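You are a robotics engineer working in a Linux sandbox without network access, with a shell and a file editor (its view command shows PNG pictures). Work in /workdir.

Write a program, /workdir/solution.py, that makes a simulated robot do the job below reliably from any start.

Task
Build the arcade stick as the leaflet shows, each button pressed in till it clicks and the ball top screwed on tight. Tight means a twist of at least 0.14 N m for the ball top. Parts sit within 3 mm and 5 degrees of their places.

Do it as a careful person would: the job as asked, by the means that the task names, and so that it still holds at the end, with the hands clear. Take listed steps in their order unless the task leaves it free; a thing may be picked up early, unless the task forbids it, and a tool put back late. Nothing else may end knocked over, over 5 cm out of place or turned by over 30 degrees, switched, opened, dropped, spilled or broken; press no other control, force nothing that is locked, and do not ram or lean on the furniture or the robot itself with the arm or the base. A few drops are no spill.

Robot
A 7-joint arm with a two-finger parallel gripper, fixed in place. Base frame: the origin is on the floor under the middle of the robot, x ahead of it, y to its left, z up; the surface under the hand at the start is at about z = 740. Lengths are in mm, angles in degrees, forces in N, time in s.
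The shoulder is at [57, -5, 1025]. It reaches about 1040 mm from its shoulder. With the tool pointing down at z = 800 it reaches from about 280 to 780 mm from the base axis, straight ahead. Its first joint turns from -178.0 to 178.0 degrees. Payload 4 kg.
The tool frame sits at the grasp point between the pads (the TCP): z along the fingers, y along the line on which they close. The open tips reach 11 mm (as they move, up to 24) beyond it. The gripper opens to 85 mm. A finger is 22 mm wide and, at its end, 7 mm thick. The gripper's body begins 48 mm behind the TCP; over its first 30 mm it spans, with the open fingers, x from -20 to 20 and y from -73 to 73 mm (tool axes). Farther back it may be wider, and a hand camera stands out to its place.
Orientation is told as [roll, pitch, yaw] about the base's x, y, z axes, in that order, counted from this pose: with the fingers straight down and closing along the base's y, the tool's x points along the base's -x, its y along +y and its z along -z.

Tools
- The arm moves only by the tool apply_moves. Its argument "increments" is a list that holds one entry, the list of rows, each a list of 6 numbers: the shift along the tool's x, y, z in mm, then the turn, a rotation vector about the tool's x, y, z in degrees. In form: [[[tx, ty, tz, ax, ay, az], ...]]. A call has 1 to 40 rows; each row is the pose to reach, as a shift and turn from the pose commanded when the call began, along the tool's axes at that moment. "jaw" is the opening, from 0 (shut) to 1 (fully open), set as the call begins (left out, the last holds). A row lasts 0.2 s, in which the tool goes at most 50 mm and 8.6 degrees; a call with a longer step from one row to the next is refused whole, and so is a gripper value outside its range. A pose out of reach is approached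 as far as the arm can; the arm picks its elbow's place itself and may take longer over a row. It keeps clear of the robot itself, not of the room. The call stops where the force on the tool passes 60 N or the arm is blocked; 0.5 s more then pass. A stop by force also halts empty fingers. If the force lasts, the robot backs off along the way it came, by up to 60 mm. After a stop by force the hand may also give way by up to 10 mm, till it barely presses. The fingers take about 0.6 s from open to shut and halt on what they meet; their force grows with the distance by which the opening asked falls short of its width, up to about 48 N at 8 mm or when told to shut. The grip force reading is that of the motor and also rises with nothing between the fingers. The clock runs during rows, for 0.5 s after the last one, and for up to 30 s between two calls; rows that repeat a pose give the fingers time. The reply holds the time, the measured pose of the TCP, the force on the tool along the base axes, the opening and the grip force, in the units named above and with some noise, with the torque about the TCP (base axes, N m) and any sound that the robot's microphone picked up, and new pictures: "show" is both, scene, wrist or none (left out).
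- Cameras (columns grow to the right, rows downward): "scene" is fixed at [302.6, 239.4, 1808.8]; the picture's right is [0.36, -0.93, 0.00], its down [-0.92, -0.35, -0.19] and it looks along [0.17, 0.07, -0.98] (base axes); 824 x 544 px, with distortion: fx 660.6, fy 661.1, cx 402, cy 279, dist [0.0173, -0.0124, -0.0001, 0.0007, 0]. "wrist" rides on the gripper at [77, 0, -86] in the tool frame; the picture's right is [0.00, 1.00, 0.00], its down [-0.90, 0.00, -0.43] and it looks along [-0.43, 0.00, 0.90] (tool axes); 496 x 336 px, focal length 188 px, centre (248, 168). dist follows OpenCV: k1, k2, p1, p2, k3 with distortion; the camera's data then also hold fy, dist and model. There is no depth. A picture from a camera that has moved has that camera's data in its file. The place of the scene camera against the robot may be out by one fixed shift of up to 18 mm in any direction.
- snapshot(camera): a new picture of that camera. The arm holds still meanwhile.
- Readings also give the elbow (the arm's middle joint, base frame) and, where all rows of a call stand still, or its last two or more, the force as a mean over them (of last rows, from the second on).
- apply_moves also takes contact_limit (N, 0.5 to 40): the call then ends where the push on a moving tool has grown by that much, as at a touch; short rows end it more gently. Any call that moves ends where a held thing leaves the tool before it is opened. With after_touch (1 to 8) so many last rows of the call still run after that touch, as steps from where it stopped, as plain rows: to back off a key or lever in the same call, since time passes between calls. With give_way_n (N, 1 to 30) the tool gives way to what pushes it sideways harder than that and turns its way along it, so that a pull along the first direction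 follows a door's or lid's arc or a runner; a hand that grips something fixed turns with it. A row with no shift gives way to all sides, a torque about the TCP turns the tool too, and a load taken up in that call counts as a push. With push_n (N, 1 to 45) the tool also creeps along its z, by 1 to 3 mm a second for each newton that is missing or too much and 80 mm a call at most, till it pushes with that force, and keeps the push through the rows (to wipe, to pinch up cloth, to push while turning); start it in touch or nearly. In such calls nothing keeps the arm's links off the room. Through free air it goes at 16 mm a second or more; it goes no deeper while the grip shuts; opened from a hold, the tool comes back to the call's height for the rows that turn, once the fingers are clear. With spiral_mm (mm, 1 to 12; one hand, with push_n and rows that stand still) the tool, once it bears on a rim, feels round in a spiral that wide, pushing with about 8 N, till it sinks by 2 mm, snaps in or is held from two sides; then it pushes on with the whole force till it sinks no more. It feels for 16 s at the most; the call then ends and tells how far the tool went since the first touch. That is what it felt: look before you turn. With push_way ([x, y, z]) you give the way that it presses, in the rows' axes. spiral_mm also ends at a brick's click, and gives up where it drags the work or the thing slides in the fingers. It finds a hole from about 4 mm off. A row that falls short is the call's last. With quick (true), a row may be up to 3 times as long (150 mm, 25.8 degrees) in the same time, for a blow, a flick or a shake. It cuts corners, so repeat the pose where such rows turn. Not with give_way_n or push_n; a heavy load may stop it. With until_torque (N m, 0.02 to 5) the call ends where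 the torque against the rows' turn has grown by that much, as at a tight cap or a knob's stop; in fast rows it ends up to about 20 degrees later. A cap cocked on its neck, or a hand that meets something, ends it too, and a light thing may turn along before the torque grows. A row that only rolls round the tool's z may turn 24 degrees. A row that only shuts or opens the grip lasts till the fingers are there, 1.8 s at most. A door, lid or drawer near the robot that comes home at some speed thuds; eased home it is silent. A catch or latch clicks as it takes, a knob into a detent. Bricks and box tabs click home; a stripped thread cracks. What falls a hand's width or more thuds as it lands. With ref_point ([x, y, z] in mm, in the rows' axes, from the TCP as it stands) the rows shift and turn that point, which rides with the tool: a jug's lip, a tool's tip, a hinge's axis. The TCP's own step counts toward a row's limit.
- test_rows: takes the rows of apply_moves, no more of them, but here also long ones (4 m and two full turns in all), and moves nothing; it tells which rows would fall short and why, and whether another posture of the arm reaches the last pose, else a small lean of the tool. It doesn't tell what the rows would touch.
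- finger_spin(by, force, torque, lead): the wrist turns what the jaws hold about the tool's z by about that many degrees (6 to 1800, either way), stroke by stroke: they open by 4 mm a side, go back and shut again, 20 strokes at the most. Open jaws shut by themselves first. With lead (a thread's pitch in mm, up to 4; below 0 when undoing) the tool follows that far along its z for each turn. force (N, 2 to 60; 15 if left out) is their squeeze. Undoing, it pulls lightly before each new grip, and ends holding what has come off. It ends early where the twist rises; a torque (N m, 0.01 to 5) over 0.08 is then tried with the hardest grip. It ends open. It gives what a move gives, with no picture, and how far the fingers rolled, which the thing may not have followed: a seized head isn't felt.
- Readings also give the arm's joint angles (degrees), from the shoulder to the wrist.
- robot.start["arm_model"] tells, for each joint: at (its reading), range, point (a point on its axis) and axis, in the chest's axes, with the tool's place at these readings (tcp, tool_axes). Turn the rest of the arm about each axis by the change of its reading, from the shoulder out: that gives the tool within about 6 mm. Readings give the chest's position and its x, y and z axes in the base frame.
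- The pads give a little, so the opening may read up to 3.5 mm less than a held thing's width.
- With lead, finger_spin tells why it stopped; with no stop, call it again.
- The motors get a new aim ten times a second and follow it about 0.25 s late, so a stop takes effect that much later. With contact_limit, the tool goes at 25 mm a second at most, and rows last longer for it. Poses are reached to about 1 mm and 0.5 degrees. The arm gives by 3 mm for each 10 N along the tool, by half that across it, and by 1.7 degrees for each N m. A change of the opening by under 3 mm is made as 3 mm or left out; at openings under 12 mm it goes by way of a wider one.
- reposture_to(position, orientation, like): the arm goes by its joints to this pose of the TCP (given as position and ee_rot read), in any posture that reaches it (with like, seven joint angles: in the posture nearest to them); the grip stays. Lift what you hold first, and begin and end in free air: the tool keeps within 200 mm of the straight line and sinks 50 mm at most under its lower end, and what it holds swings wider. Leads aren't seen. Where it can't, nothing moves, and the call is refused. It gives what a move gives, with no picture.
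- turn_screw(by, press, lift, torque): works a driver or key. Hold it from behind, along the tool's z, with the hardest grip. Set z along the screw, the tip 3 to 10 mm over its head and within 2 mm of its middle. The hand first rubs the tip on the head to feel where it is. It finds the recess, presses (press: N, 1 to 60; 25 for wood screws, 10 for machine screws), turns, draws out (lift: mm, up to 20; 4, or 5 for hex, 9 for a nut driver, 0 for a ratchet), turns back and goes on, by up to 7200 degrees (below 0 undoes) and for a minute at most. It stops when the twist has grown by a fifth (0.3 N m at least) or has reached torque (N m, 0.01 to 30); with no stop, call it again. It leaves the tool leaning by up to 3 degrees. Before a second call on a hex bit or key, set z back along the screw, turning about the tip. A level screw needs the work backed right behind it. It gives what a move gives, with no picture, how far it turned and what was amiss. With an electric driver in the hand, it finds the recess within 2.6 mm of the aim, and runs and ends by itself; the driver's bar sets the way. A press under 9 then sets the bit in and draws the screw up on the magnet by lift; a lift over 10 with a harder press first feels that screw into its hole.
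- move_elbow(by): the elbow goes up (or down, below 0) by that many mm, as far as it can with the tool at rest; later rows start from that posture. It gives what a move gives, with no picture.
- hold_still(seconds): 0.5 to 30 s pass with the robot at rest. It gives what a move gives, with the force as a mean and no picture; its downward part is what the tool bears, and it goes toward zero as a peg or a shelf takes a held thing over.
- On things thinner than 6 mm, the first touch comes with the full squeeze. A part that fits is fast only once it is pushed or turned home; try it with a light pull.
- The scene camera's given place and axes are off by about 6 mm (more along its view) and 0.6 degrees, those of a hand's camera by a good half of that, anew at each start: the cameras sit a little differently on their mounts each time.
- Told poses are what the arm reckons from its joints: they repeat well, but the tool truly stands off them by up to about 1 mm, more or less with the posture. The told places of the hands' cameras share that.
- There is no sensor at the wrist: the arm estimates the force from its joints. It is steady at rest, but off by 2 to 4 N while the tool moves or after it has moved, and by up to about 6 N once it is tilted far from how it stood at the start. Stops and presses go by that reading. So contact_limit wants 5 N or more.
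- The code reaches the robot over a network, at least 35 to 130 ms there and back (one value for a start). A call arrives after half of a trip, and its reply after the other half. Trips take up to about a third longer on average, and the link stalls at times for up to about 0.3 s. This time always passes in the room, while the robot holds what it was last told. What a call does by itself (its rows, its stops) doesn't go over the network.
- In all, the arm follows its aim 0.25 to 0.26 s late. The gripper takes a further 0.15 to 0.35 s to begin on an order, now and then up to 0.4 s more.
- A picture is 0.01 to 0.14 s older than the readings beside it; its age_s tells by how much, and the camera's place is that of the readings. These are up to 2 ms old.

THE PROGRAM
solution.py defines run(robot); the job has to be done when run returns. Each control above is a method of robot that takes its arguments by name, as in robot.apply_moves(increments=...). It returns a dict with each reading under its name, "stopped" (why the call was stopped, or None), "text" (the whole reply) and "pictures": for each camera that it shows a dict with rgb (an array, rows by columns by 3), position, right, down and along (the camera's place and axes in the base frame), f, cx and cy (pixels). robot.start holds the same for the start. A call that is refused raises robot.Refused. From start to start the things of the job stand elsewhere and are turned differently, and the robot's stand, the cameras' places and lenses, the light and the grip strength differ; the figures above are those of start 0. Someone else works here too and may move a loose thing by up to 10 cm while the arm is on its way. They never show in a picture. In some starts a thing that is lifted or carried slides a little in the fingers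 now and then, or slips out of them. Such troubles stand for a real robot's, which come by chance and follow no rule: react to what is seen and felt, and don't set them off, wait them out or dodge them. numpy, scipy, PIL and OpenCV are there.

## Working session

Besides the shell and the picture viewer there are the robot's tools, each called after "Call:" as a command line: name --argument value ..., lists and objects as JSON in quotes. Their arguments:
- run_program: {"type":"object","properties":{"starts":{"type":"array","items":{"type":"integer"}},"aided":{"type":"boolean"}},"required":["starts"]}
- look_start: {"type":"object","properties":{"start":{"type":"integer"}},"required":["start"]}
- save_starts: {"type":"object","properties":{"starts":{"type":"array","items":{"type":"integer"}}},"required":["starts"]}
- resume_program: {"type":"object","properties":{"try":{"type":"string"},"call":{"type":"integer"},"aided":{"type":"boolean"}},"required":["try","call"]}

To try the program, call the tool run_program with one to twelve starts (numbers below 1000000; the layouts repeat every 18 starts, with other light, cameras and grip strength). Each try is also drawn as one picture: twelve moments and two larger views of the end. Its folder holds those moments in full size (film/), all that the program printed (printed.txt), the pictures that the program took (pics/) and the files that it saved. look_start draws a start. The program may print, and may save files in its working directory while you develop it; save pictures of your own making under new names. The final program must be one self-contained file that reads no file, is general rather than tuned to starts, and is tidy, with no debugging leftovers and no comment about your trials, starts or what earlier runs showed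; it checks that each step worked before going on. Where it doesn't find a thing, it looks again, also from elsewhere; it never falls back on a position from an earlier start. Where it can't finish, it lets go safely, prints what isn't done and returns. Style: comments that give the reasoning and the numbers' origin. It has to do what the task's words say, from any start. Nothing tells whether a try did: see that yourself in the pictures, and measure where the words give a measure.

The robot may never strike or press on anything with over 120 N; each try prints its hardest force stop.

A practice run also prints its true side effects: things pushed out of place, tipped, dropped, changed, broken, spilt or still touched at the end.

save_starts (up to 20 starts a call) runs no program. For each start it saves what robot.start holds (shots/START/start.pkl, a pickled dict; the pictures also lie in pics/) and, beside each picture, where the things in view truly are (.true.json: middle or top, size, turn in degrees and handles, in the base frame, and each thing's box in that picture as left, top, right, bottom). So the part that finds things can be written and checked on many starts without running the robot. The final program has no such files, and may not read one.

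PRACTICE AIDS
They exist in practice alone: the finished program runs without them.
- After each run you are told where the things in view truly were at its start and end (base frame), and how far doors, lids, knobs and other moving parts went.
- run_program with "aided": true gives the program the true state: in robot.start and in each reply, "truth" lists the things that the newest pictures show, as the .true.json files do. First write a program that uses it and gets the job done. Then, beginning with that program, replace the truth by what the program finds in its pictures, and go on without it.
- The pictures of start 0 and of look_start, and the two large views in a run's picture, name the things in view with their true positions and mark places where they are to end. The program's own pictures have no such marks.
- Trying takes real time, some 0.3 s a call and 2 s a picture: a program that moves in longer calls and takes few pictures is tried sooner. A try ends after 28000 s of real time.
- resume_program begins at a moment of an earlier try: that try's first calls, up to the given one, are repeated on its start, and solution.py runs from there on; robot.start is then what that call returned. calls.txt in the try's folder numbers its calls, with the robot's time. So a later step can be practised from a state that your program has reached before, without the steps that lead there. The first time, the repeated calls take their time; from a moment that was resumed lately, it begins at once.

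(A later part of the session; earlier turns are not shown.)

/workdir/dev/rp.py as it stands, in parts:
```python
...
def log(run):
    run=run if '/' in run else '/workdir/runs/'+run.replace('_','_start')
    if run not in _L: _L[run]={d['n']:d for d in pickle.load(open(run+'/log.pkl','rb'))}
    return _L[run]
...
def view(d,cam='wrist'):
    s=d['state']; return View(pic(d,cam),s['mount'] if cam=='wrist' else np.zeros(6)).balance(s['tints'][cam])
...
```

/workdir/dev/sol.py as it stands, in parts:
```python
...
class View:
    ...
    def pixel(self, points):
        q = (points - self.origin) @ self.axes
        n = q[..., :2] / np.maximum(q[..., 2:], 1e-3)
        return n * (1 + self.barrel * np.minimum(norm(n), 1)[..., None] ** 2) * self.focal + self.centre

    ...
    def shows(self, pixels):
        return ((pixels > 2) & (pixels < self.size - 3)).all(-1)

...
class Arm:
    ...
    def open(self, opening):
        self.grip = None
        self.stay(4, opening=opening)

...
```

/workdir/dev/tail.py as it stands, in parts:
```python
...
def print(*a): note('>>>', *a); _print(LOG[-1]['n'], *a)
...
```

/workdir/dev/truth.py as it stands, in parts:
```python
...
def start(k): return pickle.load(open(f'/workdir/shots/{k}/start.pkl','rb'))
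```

Call:
run_program --starts '[11,14,13,2,0,15,16,17,5,7]' --aided true

```text
start 11: the program ran to its end; ended at 1018 s after 364 calls; force stops 0; side effects: none; picture: runs/015_start11/film.png
truly, at the start (base frame, mm): arcade stick case middle [360.0, 389.0, 784.0], turned -45.0 degrees; shaft sleeve middle [232.0, 518.0, 753.0], turned -111.0 degrees; dust washer middle [217.0, 685.0, 762.0], turned -6.0 degrees; red button middle [532.0, 192.0, 752.0], turned 74.0 degrees; yellow button middle [597.0, 315.0, 752.0], turned -82.0 degrees; green button middle [648.0, 11.0, 752.0], turned 164.0 degrees; blue button middle [691.0, 168.0, 752.0], turned -7.0 degrees; green button middle [472.0, 107.0, 752.0], turned 23.0 degrees; blue button middle [348.0, 187.0, 752.0], turned -20.0 degrees; red button middle [598.0, 59.0, 752.0], turned -6.0 degrees; yellow button middle [641.0, 243.0, 752.0], turned -164.0 degrees; white button middle [272.0, 255.0, 752.0], turned 83.0 degrees; white button middle [44.0, 657.0, 752.0], turned -52.0 degrees; white button middle [135.0, 560.0, 752.0], turned -175.0 degrees; ball top middle [129.0, 765.0, 756.0], turned 31.0 degrees; peg block middle [217.0, 685.0, 752.0], turned -6.0 degrees
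truly, at the end (base frame, mm): arcade stick case middle [361.0, 389.0, 784.0], turned -45.0 degrees; shaft sleeve middle [288.0, 446.0, 805.0], turned 53.0 degrees; dust washer middle [288.0, 446.0, 793.0], turned 24.0 degrees; red button middle [355.0, 400.0, 787.0], turned 62.0 degrees; yellow button middle [391.0, 384.0, 787.0], turned -120.0 degrees; green button middle [325.0, 371.0, 787.0], turned 43.0 degrees; blue button middle [361.0, 355.0, 787.0], turned -21.0 degrees; green button middle [418.0, 357.0, 787.0], turned 121.0 degrees; blue button middle [441.0, 326.0, 787.0], turned 55.0 degrees; red button middle [388.0, 328.0, 787.0], turned -87.0 degrees; yellow button middle [411.0, 296.0, 787.0], turned -67.0 degrees; white button middle [429.0, 422.0, 787.0], turned 77.0 degrees; white button middle [483.0, 369.0, 787.0], turned -165.0 degrees; white button middle [456.0, 395.0, 787.0], turned -145.0 degrees; ball top middle [287.0, 446.0, 836.0], turned -44.0 degrees; peg block middle [217.0, 685.0, 752.0], turned -6.0 degrees
35 button 2 (white): INJECTED drop lean 0
83 button 4 (red): INJECTED drop lean 25
179 button 8 (green): INJECTED drop lean 25
237 button 10 (red): INJECTED drop lean 45
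364 The arcade stick is built.

start 14: the program ran to its end; ended at 429 s after 191 calls; force stops 0; side effects: none; picture: runs/015_start14/film.png
truly, at the start (base frame, mm): arcade stick case middle [396.0, 424.0, 784.0], turned -45.0 degrees; shaft sleeve middle [107.0, 665.0, 753.0], turned 27.0 degrees; dust washer middle [235.0, 672.0, 762.0], turned -56.0 degrees; red button middle [464.0, 157.0, 752.0], turned -128.0 degrees; yellow button middle [284.0, 312.0, 752.0], turned 179.0 degrees; green button middle [728.0, 371.0, 752.0], turned -169.0 degrees; blue button middle [348.0, 256.0, 752.0], turned 109.0 degrees; green button middle [565.0, 293.0, 752.0], turned 58.0 degrees; blue button middle [669.0, 420.0, 752.0], turned -111.0 degrees; red button middle [702.0, 120.0, 752.0], turned 154.0 degrees; yellow button middle [632.0, 268.0, 752.0], turned -128.0 degrees; white button middle [152.0, 551.0, 752.0], turned 179.0 degrees; white button middle [233.0, 374.0, 752.0], turned 126.0 degrees; white button middle [135.0, 483.0, 752.0], turned 43.0 degrees; ball top middle [229.0, 841.0, 756.0], turned 128.0 degrees; peg block middle [235.0, 672.0, 752.0], turned -56.0 degrees
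truly, at the end (base frame, mm): arcade stick case middle [396.0, 424.0, 784.0], turned -45.0 degrees; shaft sleeve middle [107.0, 665.0, 753.0], turned 27.0 degrees; red button middle [464.0, 157.0, 752.0], turned -128.0 degrees; yellow button middle [284.0, 312.0, 752.0], turned 179.0 degrees; green button middle [728.0, 371.0, 752.0], turned -169.0 degrees; blue button middle [348.0, 256.0, 752.0], turned 109.0 degrees; green button middle [565.0, 293.0, 752.0], turned 58.0 degrees; blue button middle [669.0, 420.0, 752.0], turned -111.0 degrees; red button middle [702.0, 120.0, 752.0], turned 154.0 degrees; yellow button middle [632.0, 268.0, 752.0], turned -128.0 degrees; white button middle [449.0, 480.0, 804.0], turned 155.0 degrees; white button middle [464.0, 458.0, 787.0], turned 108.0 degrees; white button middle [491.0, 431.0, 787.0], turned -54.0 degrees
55 button 3 (white): INJECTED drop lean 45
81 button 3 (white): no white part is to be seen
108 button 3 (white): no white part is to be seen
136 button 3 (white): no white part is to be seen
165 button 3 (white): no white part is to be seen
191 button 3 (white): no white part is to be seen
191 Not finished: button 3 (white) failed 6 times

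start 13: the program ran to its end; ended at 347 s after 141 calls; force stops 0; side effects: none; picture: runs/015_start13/film.png
truly, at the start (base frame, mm): arcade stick case middle [502.0, 460.0, 784.0], turned -45.0 degrees; shaft sleeve middle [177.0, 685.0, 753.0], turned -153.0 degrees; dust washer middle [314.0, 672.0, 762.0], turned -47.0 degrees; red button middle [678.0, 136.0, 752.0], turned -170.0 degrees; yellow button middle [612.0, 584.0, 752.0], turned 15.0 degrees; green button middle [490.0, 253.0, 752.0], turned 95.0 degrees; blue button middle [702.0, 72.0, 752.0], turned 49.0 degrees; green button middle [789.0, 315.0, 752.0], turned 146.0 degrees; blue button middle [670.0, 338.0, 752.0], turned 101.0 degrees; red button middle [574.0, 187.0, 752.0], turned 130.0 degrees; yellow button middle [662.0, 513.0, 752.0], turned -30.0 degrees; white button middle [543.0, 648.0, 752.0], turned -170.0 degrees; white button middle [422.0, 695.0, 752.0], turned 177.0 degrees; white button middle [304.0, 557.0, 752.0], turned 174.0 degrees; ball top middle [344.0, 757.0, 757.0], turned 128.0 degrees
truly, at the end (base frame, mm): arcade stick case middle [502.0, 460.0, 784.0], turned -45.0 degrees; shaft sleeve middle [177.0, 685.0, 753.0], turned -153.0 degrees; dust washer middle [314.0, 672.0, 762.0], turned -47.0 degrees; red button middle [678.0, 136.0, 752.0], turned -170.0 degrees; yellow button middle [612.0, 584.0, 752.0], turned 15.0 degrees; green button middle [490.0, 253.0, 752.0], turned 95.0 degrees; blue button middle [702.0, 72.0, 752.0], turned 49.0 degrees; red button middle [578.0, 196.0, 756.0], turned 134.0 degrees; yellow button middle [662.0, 513.0, 752.0], turned -30.0 degrees; white button middle [570.0, 493.0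, 787.0], turned 179.0 degrees; white button middle [624.0, 439.0, 787.0], turned 101.0 degrees; white button middle [597.0, 466.0, 787.0], turned -180.0 degrees; ball top middle [344.0, 757.0, 757.0], turned 128.0 degrees
70 button 4 (red): INJECTED drop lean 45
108 button 4 (red): the fingers met something on the way down to the red part
116 button 4 (red): the fingers met something on the way down to the red part
122 button 4 (red): the arm fell short of a pose
132 button 4 (red): the fingers met something on the way down to the red part
141 button 4 (red): the fingers met something on the way down to the red part
141 Not finished: button 4 (red) failed 6 times

start 2: the program ran to its end; ended at 320 s after 146 calls; force stops 0; side effects: as button is still touched; picture: runs/015_start2/film.png
truly, at the start (base frame, mm): arcade stick case middle [396.0, 424.0, 784.0], turned -45.0 degrees; shaft sleeve middle [336.0, 680.0, 753.0], turned 63.0 degrees; dust washer middle [224.0, 656.0, 762.0], turned -57.0 degrees; red button middle [590.0, 181.0, 752.0], turned 6.0 degrees; yellow button middle [717.0, 305.0, 752.0], turned -6.0 degrees; green button middle [627.0, 389.0, 752.0], turned 152.0 degrees; blue button middle [499.0, 530.0, 752.0], turned -158.0 degrees; green button middle [520.0, 202.0, 752.0], turned -92.0 degrees; blue button middle [735.0, 234.0, 752.0], turned 69.0 degrees; red button middle [601.0, 321.0, 752.0], turned 8.0 degrees; yellow button middle [494.0, 101.0, 752.0], turned -139.0 degrees; white button middle [342.0, 273.0, 752.0], turned -165.0 degrees; white button middle [291.0, 322.0, 752.0], turned 108.0 degrees; white button middle [66.0, 543.0, 752.0], turned 172.0 degrees; ball top middle [119.0,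 730.0, 757.0], turned -35.0 degrees; peg block middle [224.0, 656.0, 752.0], turned -57.0 degrees
truly, at the end (base frame, mm): arcade stick case middle [396.0, 424.0, 784.0], turned -45.0 degrees; shaft sleeve middle [336.0, 680.0, 753.0], turned 63.0 degrees; dust washer middle [224.0, 656.0, 762.0], turned -57.0 degrees; red button middle [590.0, 181.0, 752.0], turned 6.0 degrees; yellow button middle [717.0, 305.0, 752.0], turned -6.0 degrees; green button middle [627.0, 389.0, 752.0], turned 152.0 degrees; blue button middle [499.0, 530.0, 752.0], turned -158.0 degrees; green button middle [520.0, 202.0, 752.0], turned -92.0 degrees; blue button middle [735.0, 234.0, 752.0], turned 69.0 degrees; red button middle [390.0, 436.0, 787.0], turned 21.0 degrees; yellow button middle [570.0, 74.0, 863.0], turned -65.0 degrees; white button middle [491.0, 431.0, 787.0], turned 138.0 degrees; white button middle [464.0, 458.0, 787.0], turned 99.0 degrees; white button middle [518.0, 404.0, 787.0], turned 32.0 degrees; ball top middle [119.0, 730.0, 757.0], turned -35.0 degrees
60 button 3 (white): INJECTED drop lean 0
111 button 5 (yellow): INJECTED drop lean 25
138 button 5 (yellow): the arm fell short of a pose
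140 button 5 (yellow): the arm fell short of a pose
142 button 5 (yellow): the arm fell short of a pose
144 button 5 (yellow): the arm fell short of a pose
146 button 5 (yellow): the arm fell short of a pose
146 Not finished: button 5 (yellow) failed 6 times

start 0: the program ran to its end; ended at 895 s after 406 calls; force stops 0; side effects: none; picture: runs/015_start0/film.png
truly, at the start (base frame, mm): arcade stick case middle [431.0, 389.0, 784.0], turned -45.0 degrees; shaft sleeve middle [300.0, 571.0, 753.0], turned -16.0 degrees; dust washer middle [200.0, 605.0, 762.0], turned -34.0 degrees; red button middle [649.0, 252.0, 752.0], turned -152.0 degrees; yellow button middle [598.0, 150.0, 752.0], turned -161.0 degrees; green button middle [300.0, 298.0, 752.0], turned -178.0 degrees; blue button middle [610.0, 430.0, 752.0], turned -131.0 degrees; green button middle [710.0, 65.0, 752.0], turned 45.0 degrees; blue button middle [562.0, 228.0, 752.0], turned 105.0 degrees; red button middle [662.0, 90.0, 752.0], turned 37.0 degrees; yellow button middle [480.0, 170.0, 752.0], turned -42.0 degrees; white button middle [64.0, 520.0, 752.0], turned -131.0 degrees; white button middle [358.0, 666.0, 752.0], turned -122.0 degrees; white button middle [227.0, 373.0, 752.0], turned -79.0 degrees; ball top middle [267.0, 697.0, 757.0], turned -1.0 degrees
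truly, at the end (base frame, mm): arcade stick case middle [431.0, 389.0, 784.0], turned -45.0 degrees; shaft sleeve middle [300.0, 571.0, 753.0], turned -16.0 degrees; dust washer middle [200.0, 605.0, 762.0], turned -34.0 degrees; red button middle [426.0, 400.0, 787.0], turned -131.0 degrees; yellow button middle [462.0, 384.0, 787.0], turned -177.0 degrees; green button middle [489.0, 357.0, 787.0], turned 108.0 degrees; blue button middle [511.0, 326.0, 787.0], turned 162.0 degrees; green button middle [396.0, 371.0, 787.0], turned 87.0 degrees; blue button middle [432.0, 355.0, 787.0], turned 115.0 degrees; red button middle [459.0, 328.0, 787.0], turned 92.0 degrees; yellow button middle [411.0, 284.0, 804.0], turned 7.0 degrees; white button middle [527.0, 396.0, 787.0], turned 117.0 degrees; white button middle [500.0, 422.0, 787.0], turned -141.0 degrees; white button middle [554.0, 369.0, 787.0], turned -37.0 degrees; ball top middle [267.0, 697.0, 757.0], turned -1.0 degrees; pedal carton middle [-184.0, 905.0, 800.0], turned 136.0 degrees
17 button 1 (white): INJECTED drop lean 45
117 button 5 (yellow): INJECTED drop lean 45
221 button 10 (red): INJECTED drop lean 45
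277 button 11 (yellow): no yellow part is to be seen
301 button 11 (yellow): no yellow part is to be seen
327 button 11 (yellow): no yellow part is to be seen
354 button 11 (yellow): no yellow part is to be seen
380 button 11 (yellow): no yellow part is to be seen
406 button 11 (yellow): no yellow part is to be seen
406 Not finished: button 11 (yellow) failed 6 times

start 15: the program ran to its end; ended at 214 s after 92 calls; force stops 0; side effects: as button is still touched; picture: runs/015_start15/film.png
truly, at the start (base frame, mm): arcade stick case middle [537.0, 354.0, 784.0], turned -45.0 degrees; shaft sleeve middle [261.0, 463.0, 753.0], turned 73.0 degrees; dust washer middle [389.0, 586.0, 762.0], turned -48.0 degrees; red button middle [572.0, 100.0, 752.0], turned 101.0 degrees; yellow button middle [778.0, 229.0, 752.0], turned -118.0 degrees; green button middle [756.0, 109.0, 752.0], turned -132.0 degrees; blue button middle [590.0, 522.0, 752.0], turned 82.0 degrees; green button middle [669.0, 35.0, 752.0], turned 36.0 degrees; blue button middle [637.0, 137.0, 752.0], turned -1.0 degrees; red button middle [796.0, -18.0, 752.0], turned -54.0 degrees; yellow button middle [863.0, 74.0, 752.0], turned 53.0 degrees; white button middle [316.0, 512.0, 752.0], turned 137.0 degrees; white button middle [538.0, 617.0, 752.0], turned 119.0 degrees; white button middle [422.0, 716.0, 752.0], turned -57.0 degrees; ball top middle [233.0, 646.0, 757.0], turned 13.0 degrees
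truly, at the end (base frame, mm): arcade stick case middle [537.0, 354.0, 784.0], turned -45.0 degrees; shaft sleeve middle [261.0, 463.0, 753.0], turned 73.0 degrees; dust washer middle [389.0, 586.0, 762.0], turned -48.0 degrees; red button middle [572.0, 100.0, 752.0], turned 101.0 degrees; yellow button middle [778.0, 229.0, 752.0], turned -118.0 degrees; green button middle [756.0, 109.0, 752.0], turned -132.0 degrees; blue button middle [590.0, 522.0, 752.0], turned 82.0 degrees; green button middle [669.0, 35.0, 752.0], turned 36.0 degrees; blue button middle [637.0, 137.0, 752.0], turned -1.0 degrees; red button middle [796.0, -18.0, 752.0], turned -54.0 degrees; yellow button middle [863.0, 74.0, 752.0], turned 53.0 degrees; white button middle [183.0, 539.0, 814.0], turned -46.0 degrees; white button middle [606.0, 387.0, 787.0], turned 82.0 degrees; white button middle [422.0, 716.0, 752.0], turned -57.0 degrees; ball top middle [233.0, 646.0, 757.0], turned 13.0 degrees; peg block middle [389.0, 586.0, 752.0], turned -48.0 degrees
17 button 1 (white): INJECTED drop lean 45
45 button 2 (white): INJECTED drop lean 25
83 button 2 (white): row 2 steps farther than a row can; nothing moved
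85 button 2 (white): the arm fell short of a pose
87 button 2 (white): the arm fell short of a pose
89 button 2 (white): the arm fell short of a pose
91 button 2 (white): the arm fell short of a pose
91 Not finished: button 2 (white) failed 6 times

start 16: the program ran to its end; ended at 515 s after 204 calls; force stops 0; side effects: none; picture: runs/015_start16/film.png
truly, at the start (base frame, mm): arcade stick case middle [446.0, 408.0, 784.0], turned -33.0 degrees; shaft sleeve middle [111.0, 680.0, 753.0], turned 174.0 degrees; dust washer middle [262.0, 686.0, 762.0], turned -56.0 degrees; red button middle [526.0, 194.0, 752.0], turned -13.0 degrees; yellow button middle [572.0, 142.0, 752.0], turned 123.0 degrees; green button middle [626.0, 495.0, 752.0], turned -34.0 degrees; blue button middle [704.0, 227.0, 752.0], turned 129.0 degrees; green button middle [643.0, 92.0, 752.0], turned -32.0 degrees; blue button middle [708.0, 71.0, 752.0], turned 70.0 degrees; red button middle [669.0, 281.0, 752.0], turned 86.0 degrees; yellow button middle [618.0, 192.0, 752.0], turned 103.0 degrees; white button middle [243.0, 544.0, 752.0], turned 32.0 degrees; white button middle [357.0, 723.0, 752.0], turned 23.0 degrees; white button middle [200.0, 604.0, 752.0], turned -50.0 degrees; ball top middle [139.0, 545.0, 757.0], turned -69.0 degrees
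truly, at the end (base frame, mm): arcade stick case middle [446.0, 408.0, 784.0], turned -33.0 degrees; shaft sleeve middle [111.0, 680.0, 753.0], turned 174.0 degrees; dust washer middle [262.0, 686.0, 762.0], turned -56.0 degrees; red button middle [526.0, 194.0, 752.0], turned -13.0 degrees; yellow button middle [572.0, 142.0, 752.0], turned 123.0 degrees; green button middle [626.0, 495.0, 752.0], turned -34.0 degrees; blue button middle [704.0, 227.0, 752.0], turned 129.0 degrees; green button middle [643.0, 92.0, 752.0], turned -32.0 degrees; blue button middle [708.0, 71.0, 752.0], turned 70.0 degrees; red button middle [669.0, 281.0, 752.0], turned 86.0 degrees; yellow button middle [618.0, 192.0, 752.0], turned 103.0 degrees; white button middle [243.0, 544.0, 752.0], turned 32.0 degrees; white button middle [357.0, 723.0, 752.0], turned 23.0 degrees; white button middle [200.0, 604.0, 752.0], turned -50.0 degrees; ball top middle [139.0, 545.0, 757.0], turned -69.0 degrees; leaflet middle [668.0, 703.0, 873.0], turned -57.0 degrees
36 button 1 (white): no white part is to be seen
73 button 1 (white): no white part is to be seen
105 button 1 (white): no white part is to be seen
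138 button 1 (white): no white part is to be seen
170 button 1 (white): no white part is to be seen
204 button 1 (white): no white part is to be seen
204 Not finished: button 1 (white) failed 6 times

start 17: the program ran to its end; ended at 1064 s after 453 calls; force stops 0; side effects: none; picture: runs/015_start17/film.png
truly, at the start (base frame, mm): arcade stick case middle [502.0, 389.0, 784.0], turned -45.0 degrees; shaft sleeve middle [158.0, 520.0, 753.0], turned 163.0 degrees; dust washer middle [272.0, 565.0, 762.0], turned -12.0 degrees; red button middle [801.0, 126.0, 752.0], turned 177.0 degrees; yellow button middle [506.0, 191.0, 752.0], turned -148.0 degrees; green button middle [767.0, 196.0, 752.0], turned -172.0 degrees; blue button middle [640.0, 221.0, 752.0], turned -103.0 degrees; green button middle [791.0, 324.0, 752.0], turned -40.0 degrees; blue button middle [688.0, 154.0, 752.0], turned -4.0 degrees; red button middle [770.0, 59.0, 752.0], turned -87.0 degrees; yellow button middle [697.0, 298.0, 752.0], turned 57.0 degrees; white button middle [407.0, 262.0, 752.0], turned -129.0 degrees; white button middle [413.0, 656.0, 752.0], turned 105.0 degrees; white button middle [204.0, 457.0, 752.0], turned -44.0 degrees; ball top middle [193.0, 705.0, 757.0], turned -80.0 degrees; peg block middle [272.0, 565.0, 752.0], turned -12.0 degrees
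truly, at the end (base frame, mm): 
19 button 1 (white): INJECTED drop lean 45
82 button 3 (white): the fingers missed the white part
96 button 3 (white): INJECTED drop lean 45
132 button 4 (red): INJECTED drop lean 45
140 button 4 (red): the red part is no longer where it was
261 button 10 (red): INJECTED drop lean 45
329 sleeve: INJECTED drop lean 25
350 sleeve: the part slipped out of the fingers
391 washer: INJECTED drop lean 25
405 washer: the fingers missed the washer part
417 washer: the fingers missed the washer part
429 washer: the fingers missed the washer part
441 washer: the fingers missed the washer part
453 washer: the fingers missed the washer part
453 Not finished: washer failed 6 times

start 5: the program ran to its end; ended at 823 s after 282 calls; force stops 0; side effects: none; picture: runs/015_start5/film.png
truly, at the start (base frame, mm): arcade stick case middle [409.0, 369.0, 784.0], turned 139.0 degrees; shaft sleeve middle [296.0, 701.0, 753.0], turned 143.0 degrees; dust washer middle [283.0, 651.0, 762.0], turned -45.0 degrees; red button middle [669.0, 199.0, 752.0], turned 134.0 degrees; yellow button middle [616.0, 411.0, 752.0], turned -91.0 degrees; green button middle [538.0, 516.0, 752.0], turned 60.0 degrees; blue button middle [790.0, 363.0, 752.0], turned 160.0 degrees; green button middle [857.0, 192.0, 752.0], turned -80.0 degrees; blue button middle [592.0, 238.0, 752.0], turned 66.0 degrees; red button middle [555.0, 185.0, 752.0], turned 116.0 degrees; yellow button middle [615.0, 158.0, 752.0], turned 153.0 degrees; white button middle [268.0, 826.0, 752.0], turned 126.0 degrees; white button middle [156.0, 640.0, 752.0], turned -60.0 degrees; white button middle [197.0, 583.0, 752.0], turned 166.0 degrees; ball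 top middle [291.0, 556.0, 757.0], turned -46.0 degrees
truly, at the end (base frame, mm): arcade stick case middle [408.0, 369.0, 784.0], turned 138.0 degrees; shaft sleeve middle [485.0, 317.0, 805.0], turned 138.0 degrees; dust washer middle [484.0, 317.0, 793.0], turned -78.0 degrees; red button middle [377.0, 429.0, 787.0], turned 147.0 degrees; yellow button middle [378.0, 372.0, 787.0], turned -135.0 degrees; green button middle [349.0, 397.0, 787.0], turned 127.0 degrees; blue button middle [406.0, 403.0, 787.0], turned 150.0 degrees; green button middle [443.0, 389.0, 787.0], turned -19.0 degrees; blue button middle [325.0, 427.0, 787.0], turned 148.0 degrees; red button middle [415.0, 358.0, 787.0], turned 140.0 degrees; yellow button middle [353.0, 458.0, 787.0], turned -135.0 degrees; white button middle [285.0, 382.0, 787.0], turned -155.0 degrees; white button middle [313.0, 357.0, 787.0], turned -36.0 degrees; white button middle [342.0, 332.0, 787.0], turned 142.0 degrees; ball top middle [485.0, 317.0, 836.0], turned -35.0 degrees; leaflet middle [716.0, 680.0, 873.0], turned -35.0 degrees
63 button 3 (white): INJECTED drop lean 45
282 The arcade stick is built.

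start 7: the program ran to its end; ended at 670 s after 309 calls; force stops 0; side effects: none; picture: runs/015_start7/film.png
truly, at the start (base frame, mm): arcade stick case middle [396.0, 354.0, 784.0], turned -45.0 degrees; shaft sleeve middle [547.0, 393.0, 753.0], turned -120.0 degrees; dust washer middle [244.0, 643.0, 762.0], turned -49.0 degrees; red button middle [630.0, 202.0, 752.0], turned 74.0 degrees; yellow button middle [561.0, 90.0, 752.0], turned -5.0 degrees; green button middle [324.0, 195.0, 752.0], turned 130.0 degrees; blue button middle [457.0, 97.0, 752.0], turned 65.0 degrees; green button middle [220.0, 303.0, 752.0], turned 98.0 degrees; blue button middle [503.0, 186.0, 752.0], turned -137.0 degrees; red button middle [367.0, 146.0, 752.0], turned -29.0 degrees; yellow button middle [652.0, 389.0, 752.0], turned 106.0 degrees; white button middle [168.0, 462.0, 752.0], turned -53.0 degrees; white button middle [102.0, 450.0, 752.0], turned -12.0 degrees; white button middle [467.0, 564.0, 752.0], turned 139.0 degrees; ball top middle [46.0, 535.0, 757.0], turned 134.0 degrees
truly, at the end (base frame, mm): arcade stick case middle [396.0, 354.0, 784.0], turned -45.0 degrees; shaft sleeve middle [547.0, 393.0, 753.0], turned -120.0 degrees; dust washer middle [244.0, 643.0, 762.0], turned -49.0 degrees; red button middle [390.0, 365.0, 787.0], turned 107.0 degrees; yellow button middle [665.0, 164.0, 756.0], turned 43.0 degrees; green button middle [361.0, 335.0, 787.0], turned 106.0 degrees; blue button middle [397.0, 319.0, 787.0], turned 50.0 degrees; green button middle [453.0, 322.0, 787.0], turned 4.0 degrees; blue button middle [476.0, 291.0, 787.0], turned -162.0 degrees; red button middle [423.0, 292.0, 787.0],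 turned -168.0 degrees; yellow button middle [426.0, 349.0, 787.0], turned 103.0 degrees; white button middle [491.0, 360.0, 787.0], turned -136.0 degrees; white button middle [518.0, 333.0, 787.0], turned -113.0 degrees; white button middle [464.0, 387.0, 787.0], turned 127.0 degrees; ball top middle [46.0, 535.0, 757.0], turned 134.0 degrees; leaflet middle [701.0, 549.0, 873.0], turned -47.0 degrees
74 button 4 (red): INJECTED drop lean 25
84 button 4 (red): the fingers missed the red part
133 button 6 (green): INJECTED drop lean 25
277 button 11 (yellow): INJECTED drop lean 45
288 button 11 (yellow): the arm fell short of a pose
293 button 11 (yellow): the arm fell short of a pose
299 button 11 (yellow): the arm fell short of a pose
304 button 11 (yellow): the arm fell short of a pose
309 button 11 (yellow): the arm fell short of a pose
309 Not finished: button 11 (yellow) failed 6 times
```

```bash
cd /workdir && head -60 runs/015_start16/log.txt | cut -c1-210; cat dev/pics.py
```

```text
  1 8.1 survey/calibrate/reposture [352.3, 315.0, 1000.1] F [3.3, -0.7, -1.1] w 85.3 q [-4, 92, 2, 69, -1]  
  2 9.9 survey/calibrate/look_at/travel [387.8, 328.4, 941.5] F [0.3, -0.9, -0.8] w 85.3 q [-4, 118, 2, 22, -1]  
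  3 13.3 survey/calibrate/look_at/travel [428.8, 419.8, 876.9] F [-0.2, -1.7, -1.1] w 85.3 q [14, 76, -10, 62, -62]  
  4 16.4 survey/calibrate/look_at/travel [486.5, 388.8, 874.9] F [0.6, 0.1, -0.9] w 85.3 q [-2, 53, 1, 84, -1]  
  5 19.7 survey/calibrate/look_at/travel [505.1, 373.5, 877.0] F [0.7, 0.3, -0.9] w 85.3 q [-17, 70, 13, 66, 61]  
  6 22.3 survey/calibrate/look_at/travel [413.9, 394.4, 877.2] F [0.5, -1.5, 0.1] w 85.3 q [-2, 83, 1, 58, -1]  
CALIBRATE [1.93, 1.14, 6.24, -0.17, 0.07, -0.08] [445.8 408.8 792.6 -33. ] 0.17 5
FIND_LEAFLET [590.1 648.  740.6  33.4] 0.94
  7 27.7 survey/read_leaflet/look_at/travel [564.9, 566.6, 924.8] F [0.5, -1.9, 1.3] w 85.3 q [-2, 67, 2, 34, -1]  
FIND_LEAFLET [589.2 650.2 740.6  34. ] 0.96
READ_COLOURS ['red', 'yellow', 'green', 'blue', 'green', 'blue', 'red', 'yellow']
  9 32.1 locate/examine/look_at/travel [246.7, 545.1, 829.7] F [0.1, -0.8, -0.5] w 85.3 q [-6, 75, 5, 58, -3]  
  10 35.9 locate/examine/look_at/travel [310.5, 198.4, 829.4] F [1.6, -0.6, 0.1] w 85.3 q [0, 127, -1, 30, 1]  
  11 41.0 locate/examine/look_at/travel [351.6, 703.9, 843.1] F [1.4, -1.2, 0.7] w 85.3 q [-5, 42, 5, 59, -2]  
  12 42.0 locate/examine/look_at/travel [352.3, 703.0, 826.3] F [1.4, -1.3, 0.0] w 85.3 q [-5, 44, 6, 57, -2]  
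  14 44.6 locate/search/look_at/travel [373.9, 664.8, 908.2] F [2.5, 0.2, 0.1] w 85.3 q [-5, 24, 4, 84, -1]  
  16 47.9 locate/examine/look_at/travel [203.2, 606.6, 829.4] F [1.3, -1.4, 0.1] w 85.3 q [-8, 62, 7, 65, -4]  
  17 50.2 locate/search/look_at/travel [133.3, 575.1, 910.3] F [2.8, -0.4, -1.6] w 85.3 q [-10, 68, 7, 69, -5]  
  18 52.8 locate/search/look_at/travel [153.6, 730.5, 908.6] F [0.9, -1.5, 1.2] w 85.3 q [-9, 24, 8, 83, -2]  
  19 55.7 locate/search/look_at/travel [-76.7, 724.1, 907.8] F [1.2, -1.5, -0.2] w 85.3 q [-10, 24, 10, 84, -2]  
  20 58.4 locate/search/look_at/travel [-47.9, 570.0, 909.9] F [1.4, 1.7, -0.5] w 85.3 q [-11, 68, 8, 69, -5]  
  21 62.0 locate/search/look_at/travel [231.0, 361.2, 909.7] F [0.8, -1.4, 1.4] w 85.3 q [-2, 107, 1, 52, -1]  
  23 65.6 locate/examine/look_at/travel [203.1, 606.4, 829.2] F [1.1, -0.3, 0.7] w 85.3 q [-4, 62, 3, 65, -2]  
  24 68.4 locate/examine/look_at/travel [352.9, 704.7, 826.3] F [1.7, -1.4, 0.4] w 85.3 q [-2, 43, 2, 58, 0]  
  25 71.1 locate/search/look_at/travel [307.0, 524.4, 909.6] F [2.1, 0.3, -1.4] w 85.3 q [-1, 68, 1, 69, -1]  
  26 73.9 locate/search/look_at/travel [457.8, 422.4, 910.3] F [-0.1, -0.9, 0.1] w 85.3 q [3, 68, -2, 69, 1]  
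  27 76.4 locate/search/look_at/travel [565.1, 535.8, 908.4] F [2.0, -1.2, -1.9] w 85.3 q [3, 24, -3, 84, 1]  
  28 79.8 locate/examine/look_at/travel [337.7, 712.7, 827.4] F [1.6, -1.3, 0.4] w 85.3 q [-1, 43, 0, 57, 0]  
  29 83.5 locate/search/look_at/travel [335.4, 292.3, 913.4] F [1.5, -0.2, -0.7] w 85.3 q [6, 106, -3, 52, 3]  
  30 85.5 locate/search/look_at/travel [411.8, 191.9, 910.4] F [-0.3, -1.0, -0.7] w 85.3 q [12, 108, -6, 51, 6]  
  31 88.2 locate/search/look_at/travel [568.8, 278.2, 910.5] F [1.3, -1.5, -0.4] w 85.3 q [13, 69, -9, 69, 6]  
  33 93.3 locate/examine/look_at/travel [247.1, 546.0, 829.6] F [1.6, -1.2, 1.5] w 85.3 q [2, 74, -1, 58, 1]  
  34 97.8 locate/search/look_at/travel [707.4, 354.1, 908.8] F [0.5, -2.2, -0.2] w 85.3 q [10, 24, -10, 83, 3]  
  35 100.8 locate/search/look_at/travel [784.7, 136.9, 909.4] F [1.6, 1.0, 0.6] w 85.3 q [11, 24, -11, 84, 3]  
  36 103.0 locate/search/look_at/travel [629.9, 108.3, 911.3] F [2.1, -0.7, -0.5] w 85.3 q [13, 69, -9, 69, 6]  
>>> button 1 (white): no white part is to be seen
  37 104.1 recover/rise/go [630.9, 108.0, 950.9] F [1.8, -2.0, -2.7] w 85.3 q [13, 64, -9, 75, 5]  
  38 107.4 mount_button/look_at/travel [504.9, 456.7, 873.8] F [0.7, -0.6, 0.1] w 85.3 q [4, 54, -4, 72, 2]  
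SHOWS_BUTTON False (0, 'white')
  39 110.3 locate/examine/look_at/travel [351.4, 704.2, 827.2] F [1.4, 0.2, -0.2] w 85.3 q [0, 42, 0, 58, 0]  
  41 112.5 locate/search/look_at/travel [373.8, 665.4, 909.9] F [0.9, -0.8, 1.4] w 85.3 q [0, 26, -1, 82, 0]  
  43 115.4 locate/examine/look_at/travel [203.1, 605.3, 829.7] F [2.8, 0.6, -1.2] w 85.3 q [-1, 61, 1, 65, 0]  
  44 117.7 locate/search/look_at/travel [133.3, 574.7, 910.6] F [2.3, -0.2, 0.7] w 85.3 q [-3, 68, 2, 69, -2]  
  45 120.5 locate/search/look_at/travel [153.8, 730.1, 909.1] F [3.1, -2.5, 0.7] w 85.3 q [-2, 24, 2, 84, -1]  
  46 125.3 locate/examine/look_at/travel [476.6, 138.4, 838.5] F [2.0, 0.6, -0.4] w 85.3 q [12, 106, -11, 42, 10]  
  47 127.0 locate/examine/look_at/travel [524.8, 50.0, 829.4] F [1.4, -0.6, -0.1] w 85.3 q [16, 100, -12, 45, 11]  
  48 131.8 locate/examine/look_at/travel [35.7, 438.8, 830.0] F [1.7, -2.5, -1.4] w 85.3 q [-6, 105, 6, 42, -5]  
  49 134.4 locate/examine/look_at/travel [-182.1, 611.4, 831.2] F [1.8, -0.9, 1.6] w 85.3 q [-10, 50, 9, 71, -4]  
  50 136.5 locate/search/look_at/travel [-76.5, 723.0, 909.7] F [1.7, -1.0, -1.1] w 85.3 q [-8, 25, 8, 83, -2]  
  51 138.3 locate/examine/look_at/travel [-52.5, 779.5, 827.3] F [3.4, -0.5, 0.3] w 85.3 q [-8, 31, 8, 64, -2]  
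  52 140.2 locate/examine/look_at/travel [-78.6, 660.3, 831.1] F [-0.9, -0.1, -1.1] w 85.3 q [-9, 43, 8, 75, -3]  
  53 143.3 locate/search/look_at/travel [-14.5, 392.9, 912.0] F [-0.6, -1.0, -0.6] w 85.3 q [-12, 107, 6, 52, -5]  
  54 146.0 locate/search/look_at/travel [230.7, 360.5, 910.7] F [0.7, -0.3, 0.0] w 85.3 q [3, 107, -2, 52, 2]  
  56 149.3 locate/examine/look_at/travel [204.5, 606.1, 829.3] F [1.3, -1.8, 2.2] w 85.3 q [-1, 62, 1, 65, -1]  
  57 152.1 locate/examine/look_at/travel [353.1, 704.2, 827.5] F [1.2, -2.2, 0.9] w 85.3 q [2, 44, -2, 57, 2]  
  58 154.4 locate/search/look_at/travel [307.3, 524.4, 911.3] F [0.7, 1.5, 0.5] w 85.3 q [2, 68, -1, 69, 1]  
  59 156.8 locate/search/look_at/travel [457.5, 421.6, 910.7] F [-1.3, -1.8, -0.9] w 85.3 q [5, 68, -4, 69, 3]  
  60 159.1 locate/search/look_at/travel [333.7, 291.0, 911.4] F [2.5, 0.2, -0.7] w 85.3 q [6, 107, -3, 52, 3]  
  61 161.1 locate/search/look_at/travel [409.9, 191.7, 910.7] F [1.2, -1.3, -1.3] w 85.3 q [12, 108, -6, 52, 6]  
  62 163.0 locate/search/look_at/travel [451.7, 73.5, 910.9] F [-0.6, -0.8, 0.7] w 85.3 q [20, 108, -10, 52, 10]  
import sys, pickle, numpy as np, cv2
# pics.py out scale cols crop(x0,y0,x1,y1|-) run:n[:cam] ...
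out, sc, cols, crop = sys.argv[1], float(sys.argv[2]), int(sys.argv[3]), sys.argv[4]
ims=[]; C={}
for a in sys.argv[5:]:
    p=a.split(':'); run=p[0] if '/' in p[0] else 'runs/'+p[0].replace('_','_start')
    if run not in C: C[run]={d['n']:d for d in pickle.load(open(run+'/log.pkl','rb'))}
    for n in p[1].split(','):
        n=int(n)
        while 'pictures' not in C[run][n]: n+=1
        d=C[run][n]; cam=p[2] if len(p)>2 else list(d['pictures'])[-1]
        im=cv2.imdecode(d['pictures'][cam]['rgb'],1)[...,::-1].copy()
        if crop!='-': x0,y0,x1,y1=map(int,crop.split(',')); im=im[y0:y1,x0:x1]
        im=cv2.resize(im,None,fx=sc,fy=sc,interpolation=cv2.INTER_CUBIC)
        cv2.putText(im,f'{p[0][-10:]}:{n}',(3,14),0,0.45,(0,255,255),1); ims.append(im)
H=max(i.shape[0] for i in ims); W=max(i.shape[1] for i in ims)
S=np.zeros((H*-(-len(ims)//cols),W*cols,3),np.uint8)
for k,i in enumerate(ims): S[k//cols*H:k//cols*H+i.shape[0],k%cols*W:k%cols*W+i.shape[1]]=i
cv2.imwrite(out,S)
```

```bash
cd /workdir && ./py dev/pics.py /tmp/a.png 1.3 2 - 015_16:9,12,16,25 && cat > /tmp/t.py <<'E'
from rp import *
L=log('015_16'); 
for n in (9,12,16,25):
    d=L[n]; v=view(d); print(d['state']['tints'])
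    for t in d['truth']:
        if 'white' in t['name']:
            c=np.array(t['centre'])+(0,0,8); px=v.pixel(c)
            if v.shows(px):
                x,y=px.round().astype(int); print(n,px,v.rgb[y-2:y+3,x-2:x+3].mean((0,1)),v.tone[y-2:y+3,x-2:x+3].mean((0,1)).round(3).tolist(), v.rgb[y-2:y+3,x+40:x+45].mean((0,1)),v.tone[y-2:y+3,x+40:x+45].mean((0,1)).round(3).tolist())
E
./py /tmp/t.py
```

```text
{'wrist': array([-0., -0.]), 'scene': array([ 0.1, -0.1])}
9 [242.  171.1] [254.7 254.4 254.6] [0.003000000026077032, 0.003000000026077032, -0.0010000000474974513] [254.9 254.8 254.7] [0.003000000026077032, 0.003000000026077032, 0.0]
9 [165.8 122.5] [253.9 254.  254.2] [0.0020000000949949026, 0.004000000189989805, -0.0020000000949949026] [254.5 254.5 254.4] [0.0020000000949949026, 0.0020000000949949026, -0.0]
{'wrist': array([-0., -0.]), 'scene': array([ 0.1, -0.1])}
12 [242.1 167.4] [254.6 254.5 254.5] [0.003000000026077032, 0.003000000026077032, -0.0010000000474974513] [254.7 254.7 254.8] [0.003000000026077032, 0.003000000026077032, -0.0]
12 [146.6 329.2] [158.  156.4 148. ] [0.014999999664723873, -0.05900000035762787, -0.5199999809265137] [111.4 115.5 117. ] [-0.03099999949336052, 0.014999999664723873, -0.7749999761581421]
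{'wrist': array([-0., -0.]), 'scene': array([ 0.1, -0.1])}
16 [298.5 215.2] [254.7 254.8 254.8] [0.0020000000949949026, 0.003000000026077032, 0.0] [190.6 192.3 191.7] [-0.007000000216066837, -0.003000000026077032, -0.335999995470047]
16 [242.6 172.4] [254.6 254.6 254.6] [0.0020000000949949026, 0.0020000000949949026, -0.0] [254.7 254.7 254.6] [0.0020000000949949026, 0.0020000000949949026, 0.0]
{'wrist': array([-0., -0.]), 'scene': array([ 0.1, -0.1])}
25 [194.5 148.3] [254.8 254.7 254.7] [0.003000000026077032, 0.0020000000949949026, 0.0] [254.8 254.8 254.8] [0.0020000000949949026, 0.0020000000949949026, 0.0010000000474974513]
25 [137.6 120.3] [254.9 254.9 254.8] [0.0020000000949949026, 0.0020000000949949026, 0.0010000000474974513] [254.6 254.6 254.7] [0.003000000026077032, 0.003000000026077032, -0.0]
```

View /tmp/a.png

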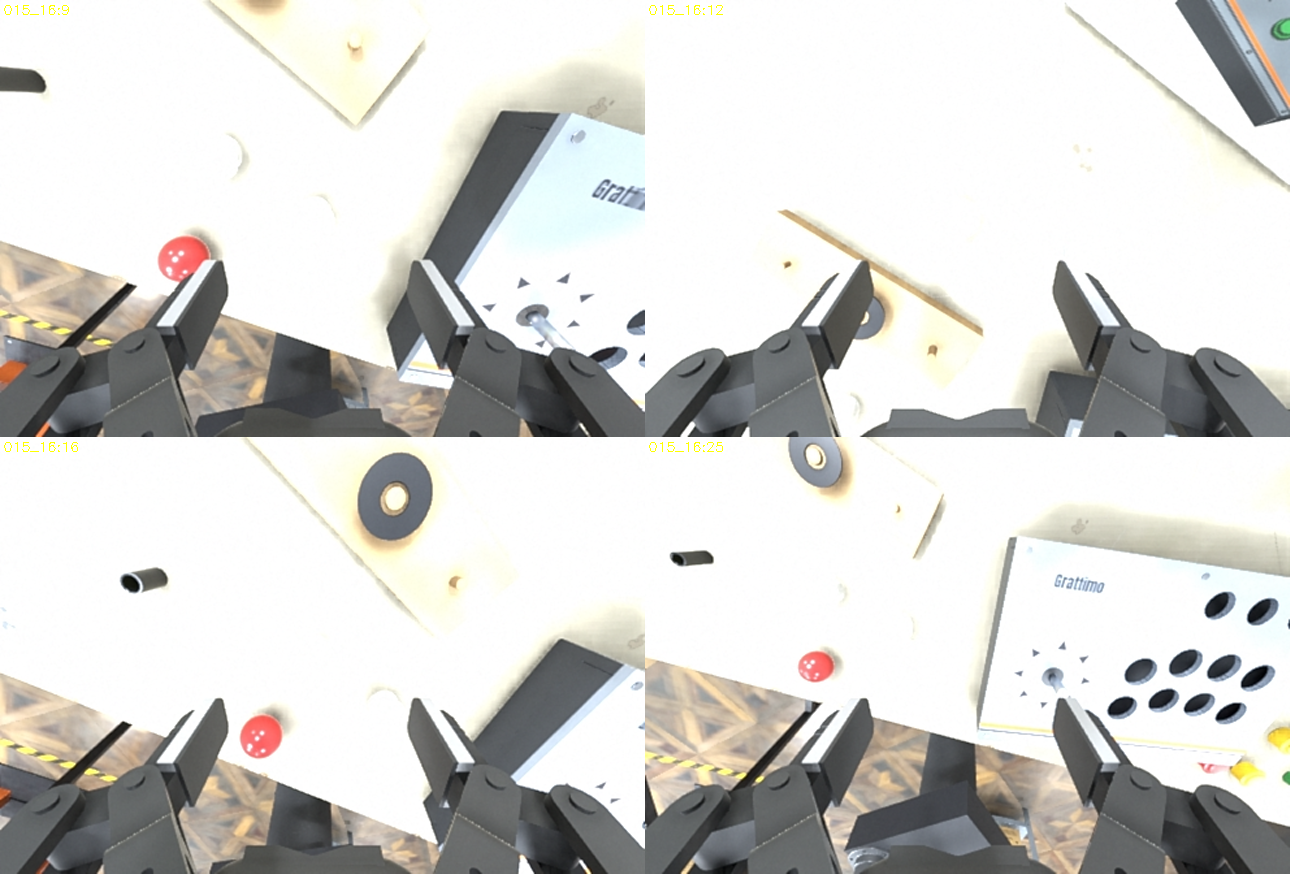

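```bash
cd /workdir && cat > /tmp/t.py <<'E'
import pickle,numpy as np,cv2,sys
sys.path.insert(0,'/workdir/dev')
from sol import *
rows=[]
for s in range(54):
    st=pickle.load(open(f'shots/{s}/start.pkl','rb'))
    o=[]
    for c in ('wrist','scene'):
        im=st['pictures'][c]['rgb']
        if c=='wrist': im=im[:185]
        o.append((im.min(-1)>246).mean()); o.append(np.percentile(im[...,1],85))
    rows.append((s,*o))
for r in sorted(rows,key=lambda r:-r[2])[:20]: print(r[0],np.round(r[1:],2))
print()
for r in sorted(rows,key=lambda r:-r[4])[:8]: print(r[0],np.round(r[1:],2))
print([ (r[0],r[2]) for r in sorted(rows,key=lambda r:r[2])[:6]])
print([ (r[0],r[4]) for r in sorted(rows,key=lambda r:r[4])[:6]])
E
./py /tmp/t.py; ./py dev/pics.py /tmp/a.png 1.0 2 - 015_16:0:scene 015_16:8:scene 015_16:0:wrist 015_16:7
```

```text
16 [2.70e-01 2.55e+02 4.00e-02 2.23e+02]
22 [4.00e-02 2.39e+02 3.00e-02 1.99e+02]
35 [2.00e-02 2.38e+02 0.00e+00 2.03e+02]
23 [  0. 237.   0. 186.]
18 [1.00e-02 2.36e+02 1.00e-02 2.32e+02]
4 [0.00e+00 2.34e+02 6.00e-02 2.30e+02]
28 [1.00e-02 2.29e+02 1.00e-02 2.10e+02]
15 [0.00e+00 2.28e+02 4.00e-02 2.23e+02]
13 [1.00e-02 2.25e+02 0.00e+00 1.72e+02]
6 [1.00e-02 2.18e+02 5.00e-02 2.28e+02]
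37 [1.00e-02 2.16e+02 0.00e+00 2.09e+02]
45 [  0. 216.   0. 135.]
50 [1.00e-02 2.15e+02 0.00e+00 1.24e+02]
33 [1.00e-02 2.14e+02 0.00e+00 1.83e+02]
42 [  0. 212.   0. 196.]
10 [  0. 211.   0. 198.]
21 [  0. 209.   0. 213.]
49 [1.00e-02 2.09e+02 0.00e+00 1.85e+02]
2 [  0. 208.   0. 152.]
34 [  0. 208.   0. 218.]

18 [1.00e-02 2.36e+02 1.00e-02 2.32e+02]
4 [0.00e+00 2.34e+02 6.00e-02 2.30e+02]
6 [1.00e-02 2.18e+02 5.00e-02 2.28e+02]
15 [0.00e+00 2.28e+02 4.00e-02 2.23e+02]
16 [2.70e-01 2.55e+02 4.00e-02 2.23e+02]
34 [  0. 208.   0. 218.]
25 [0.00e+00 1.89e+02 1.00e-02 2.16e+02]
29 [0.00e+00 1.89e+02 1.00e-02 2.15e+02]
[(46, np.float64(110.14999999999418)), (39, np.float64(144.0)), (11, np.float64(149.0)), (44, np.float64(151.0)), (41, np.float64(161.0)), (9, np.float64(164.0))]
[(50, np.float64(124.0)), (1, np.float64(132.0)), (45, np.float64(135.0)), (9, np.float64(144.0)), (41, np.float64(150.0)), (46, np.float64(151.0))]
```

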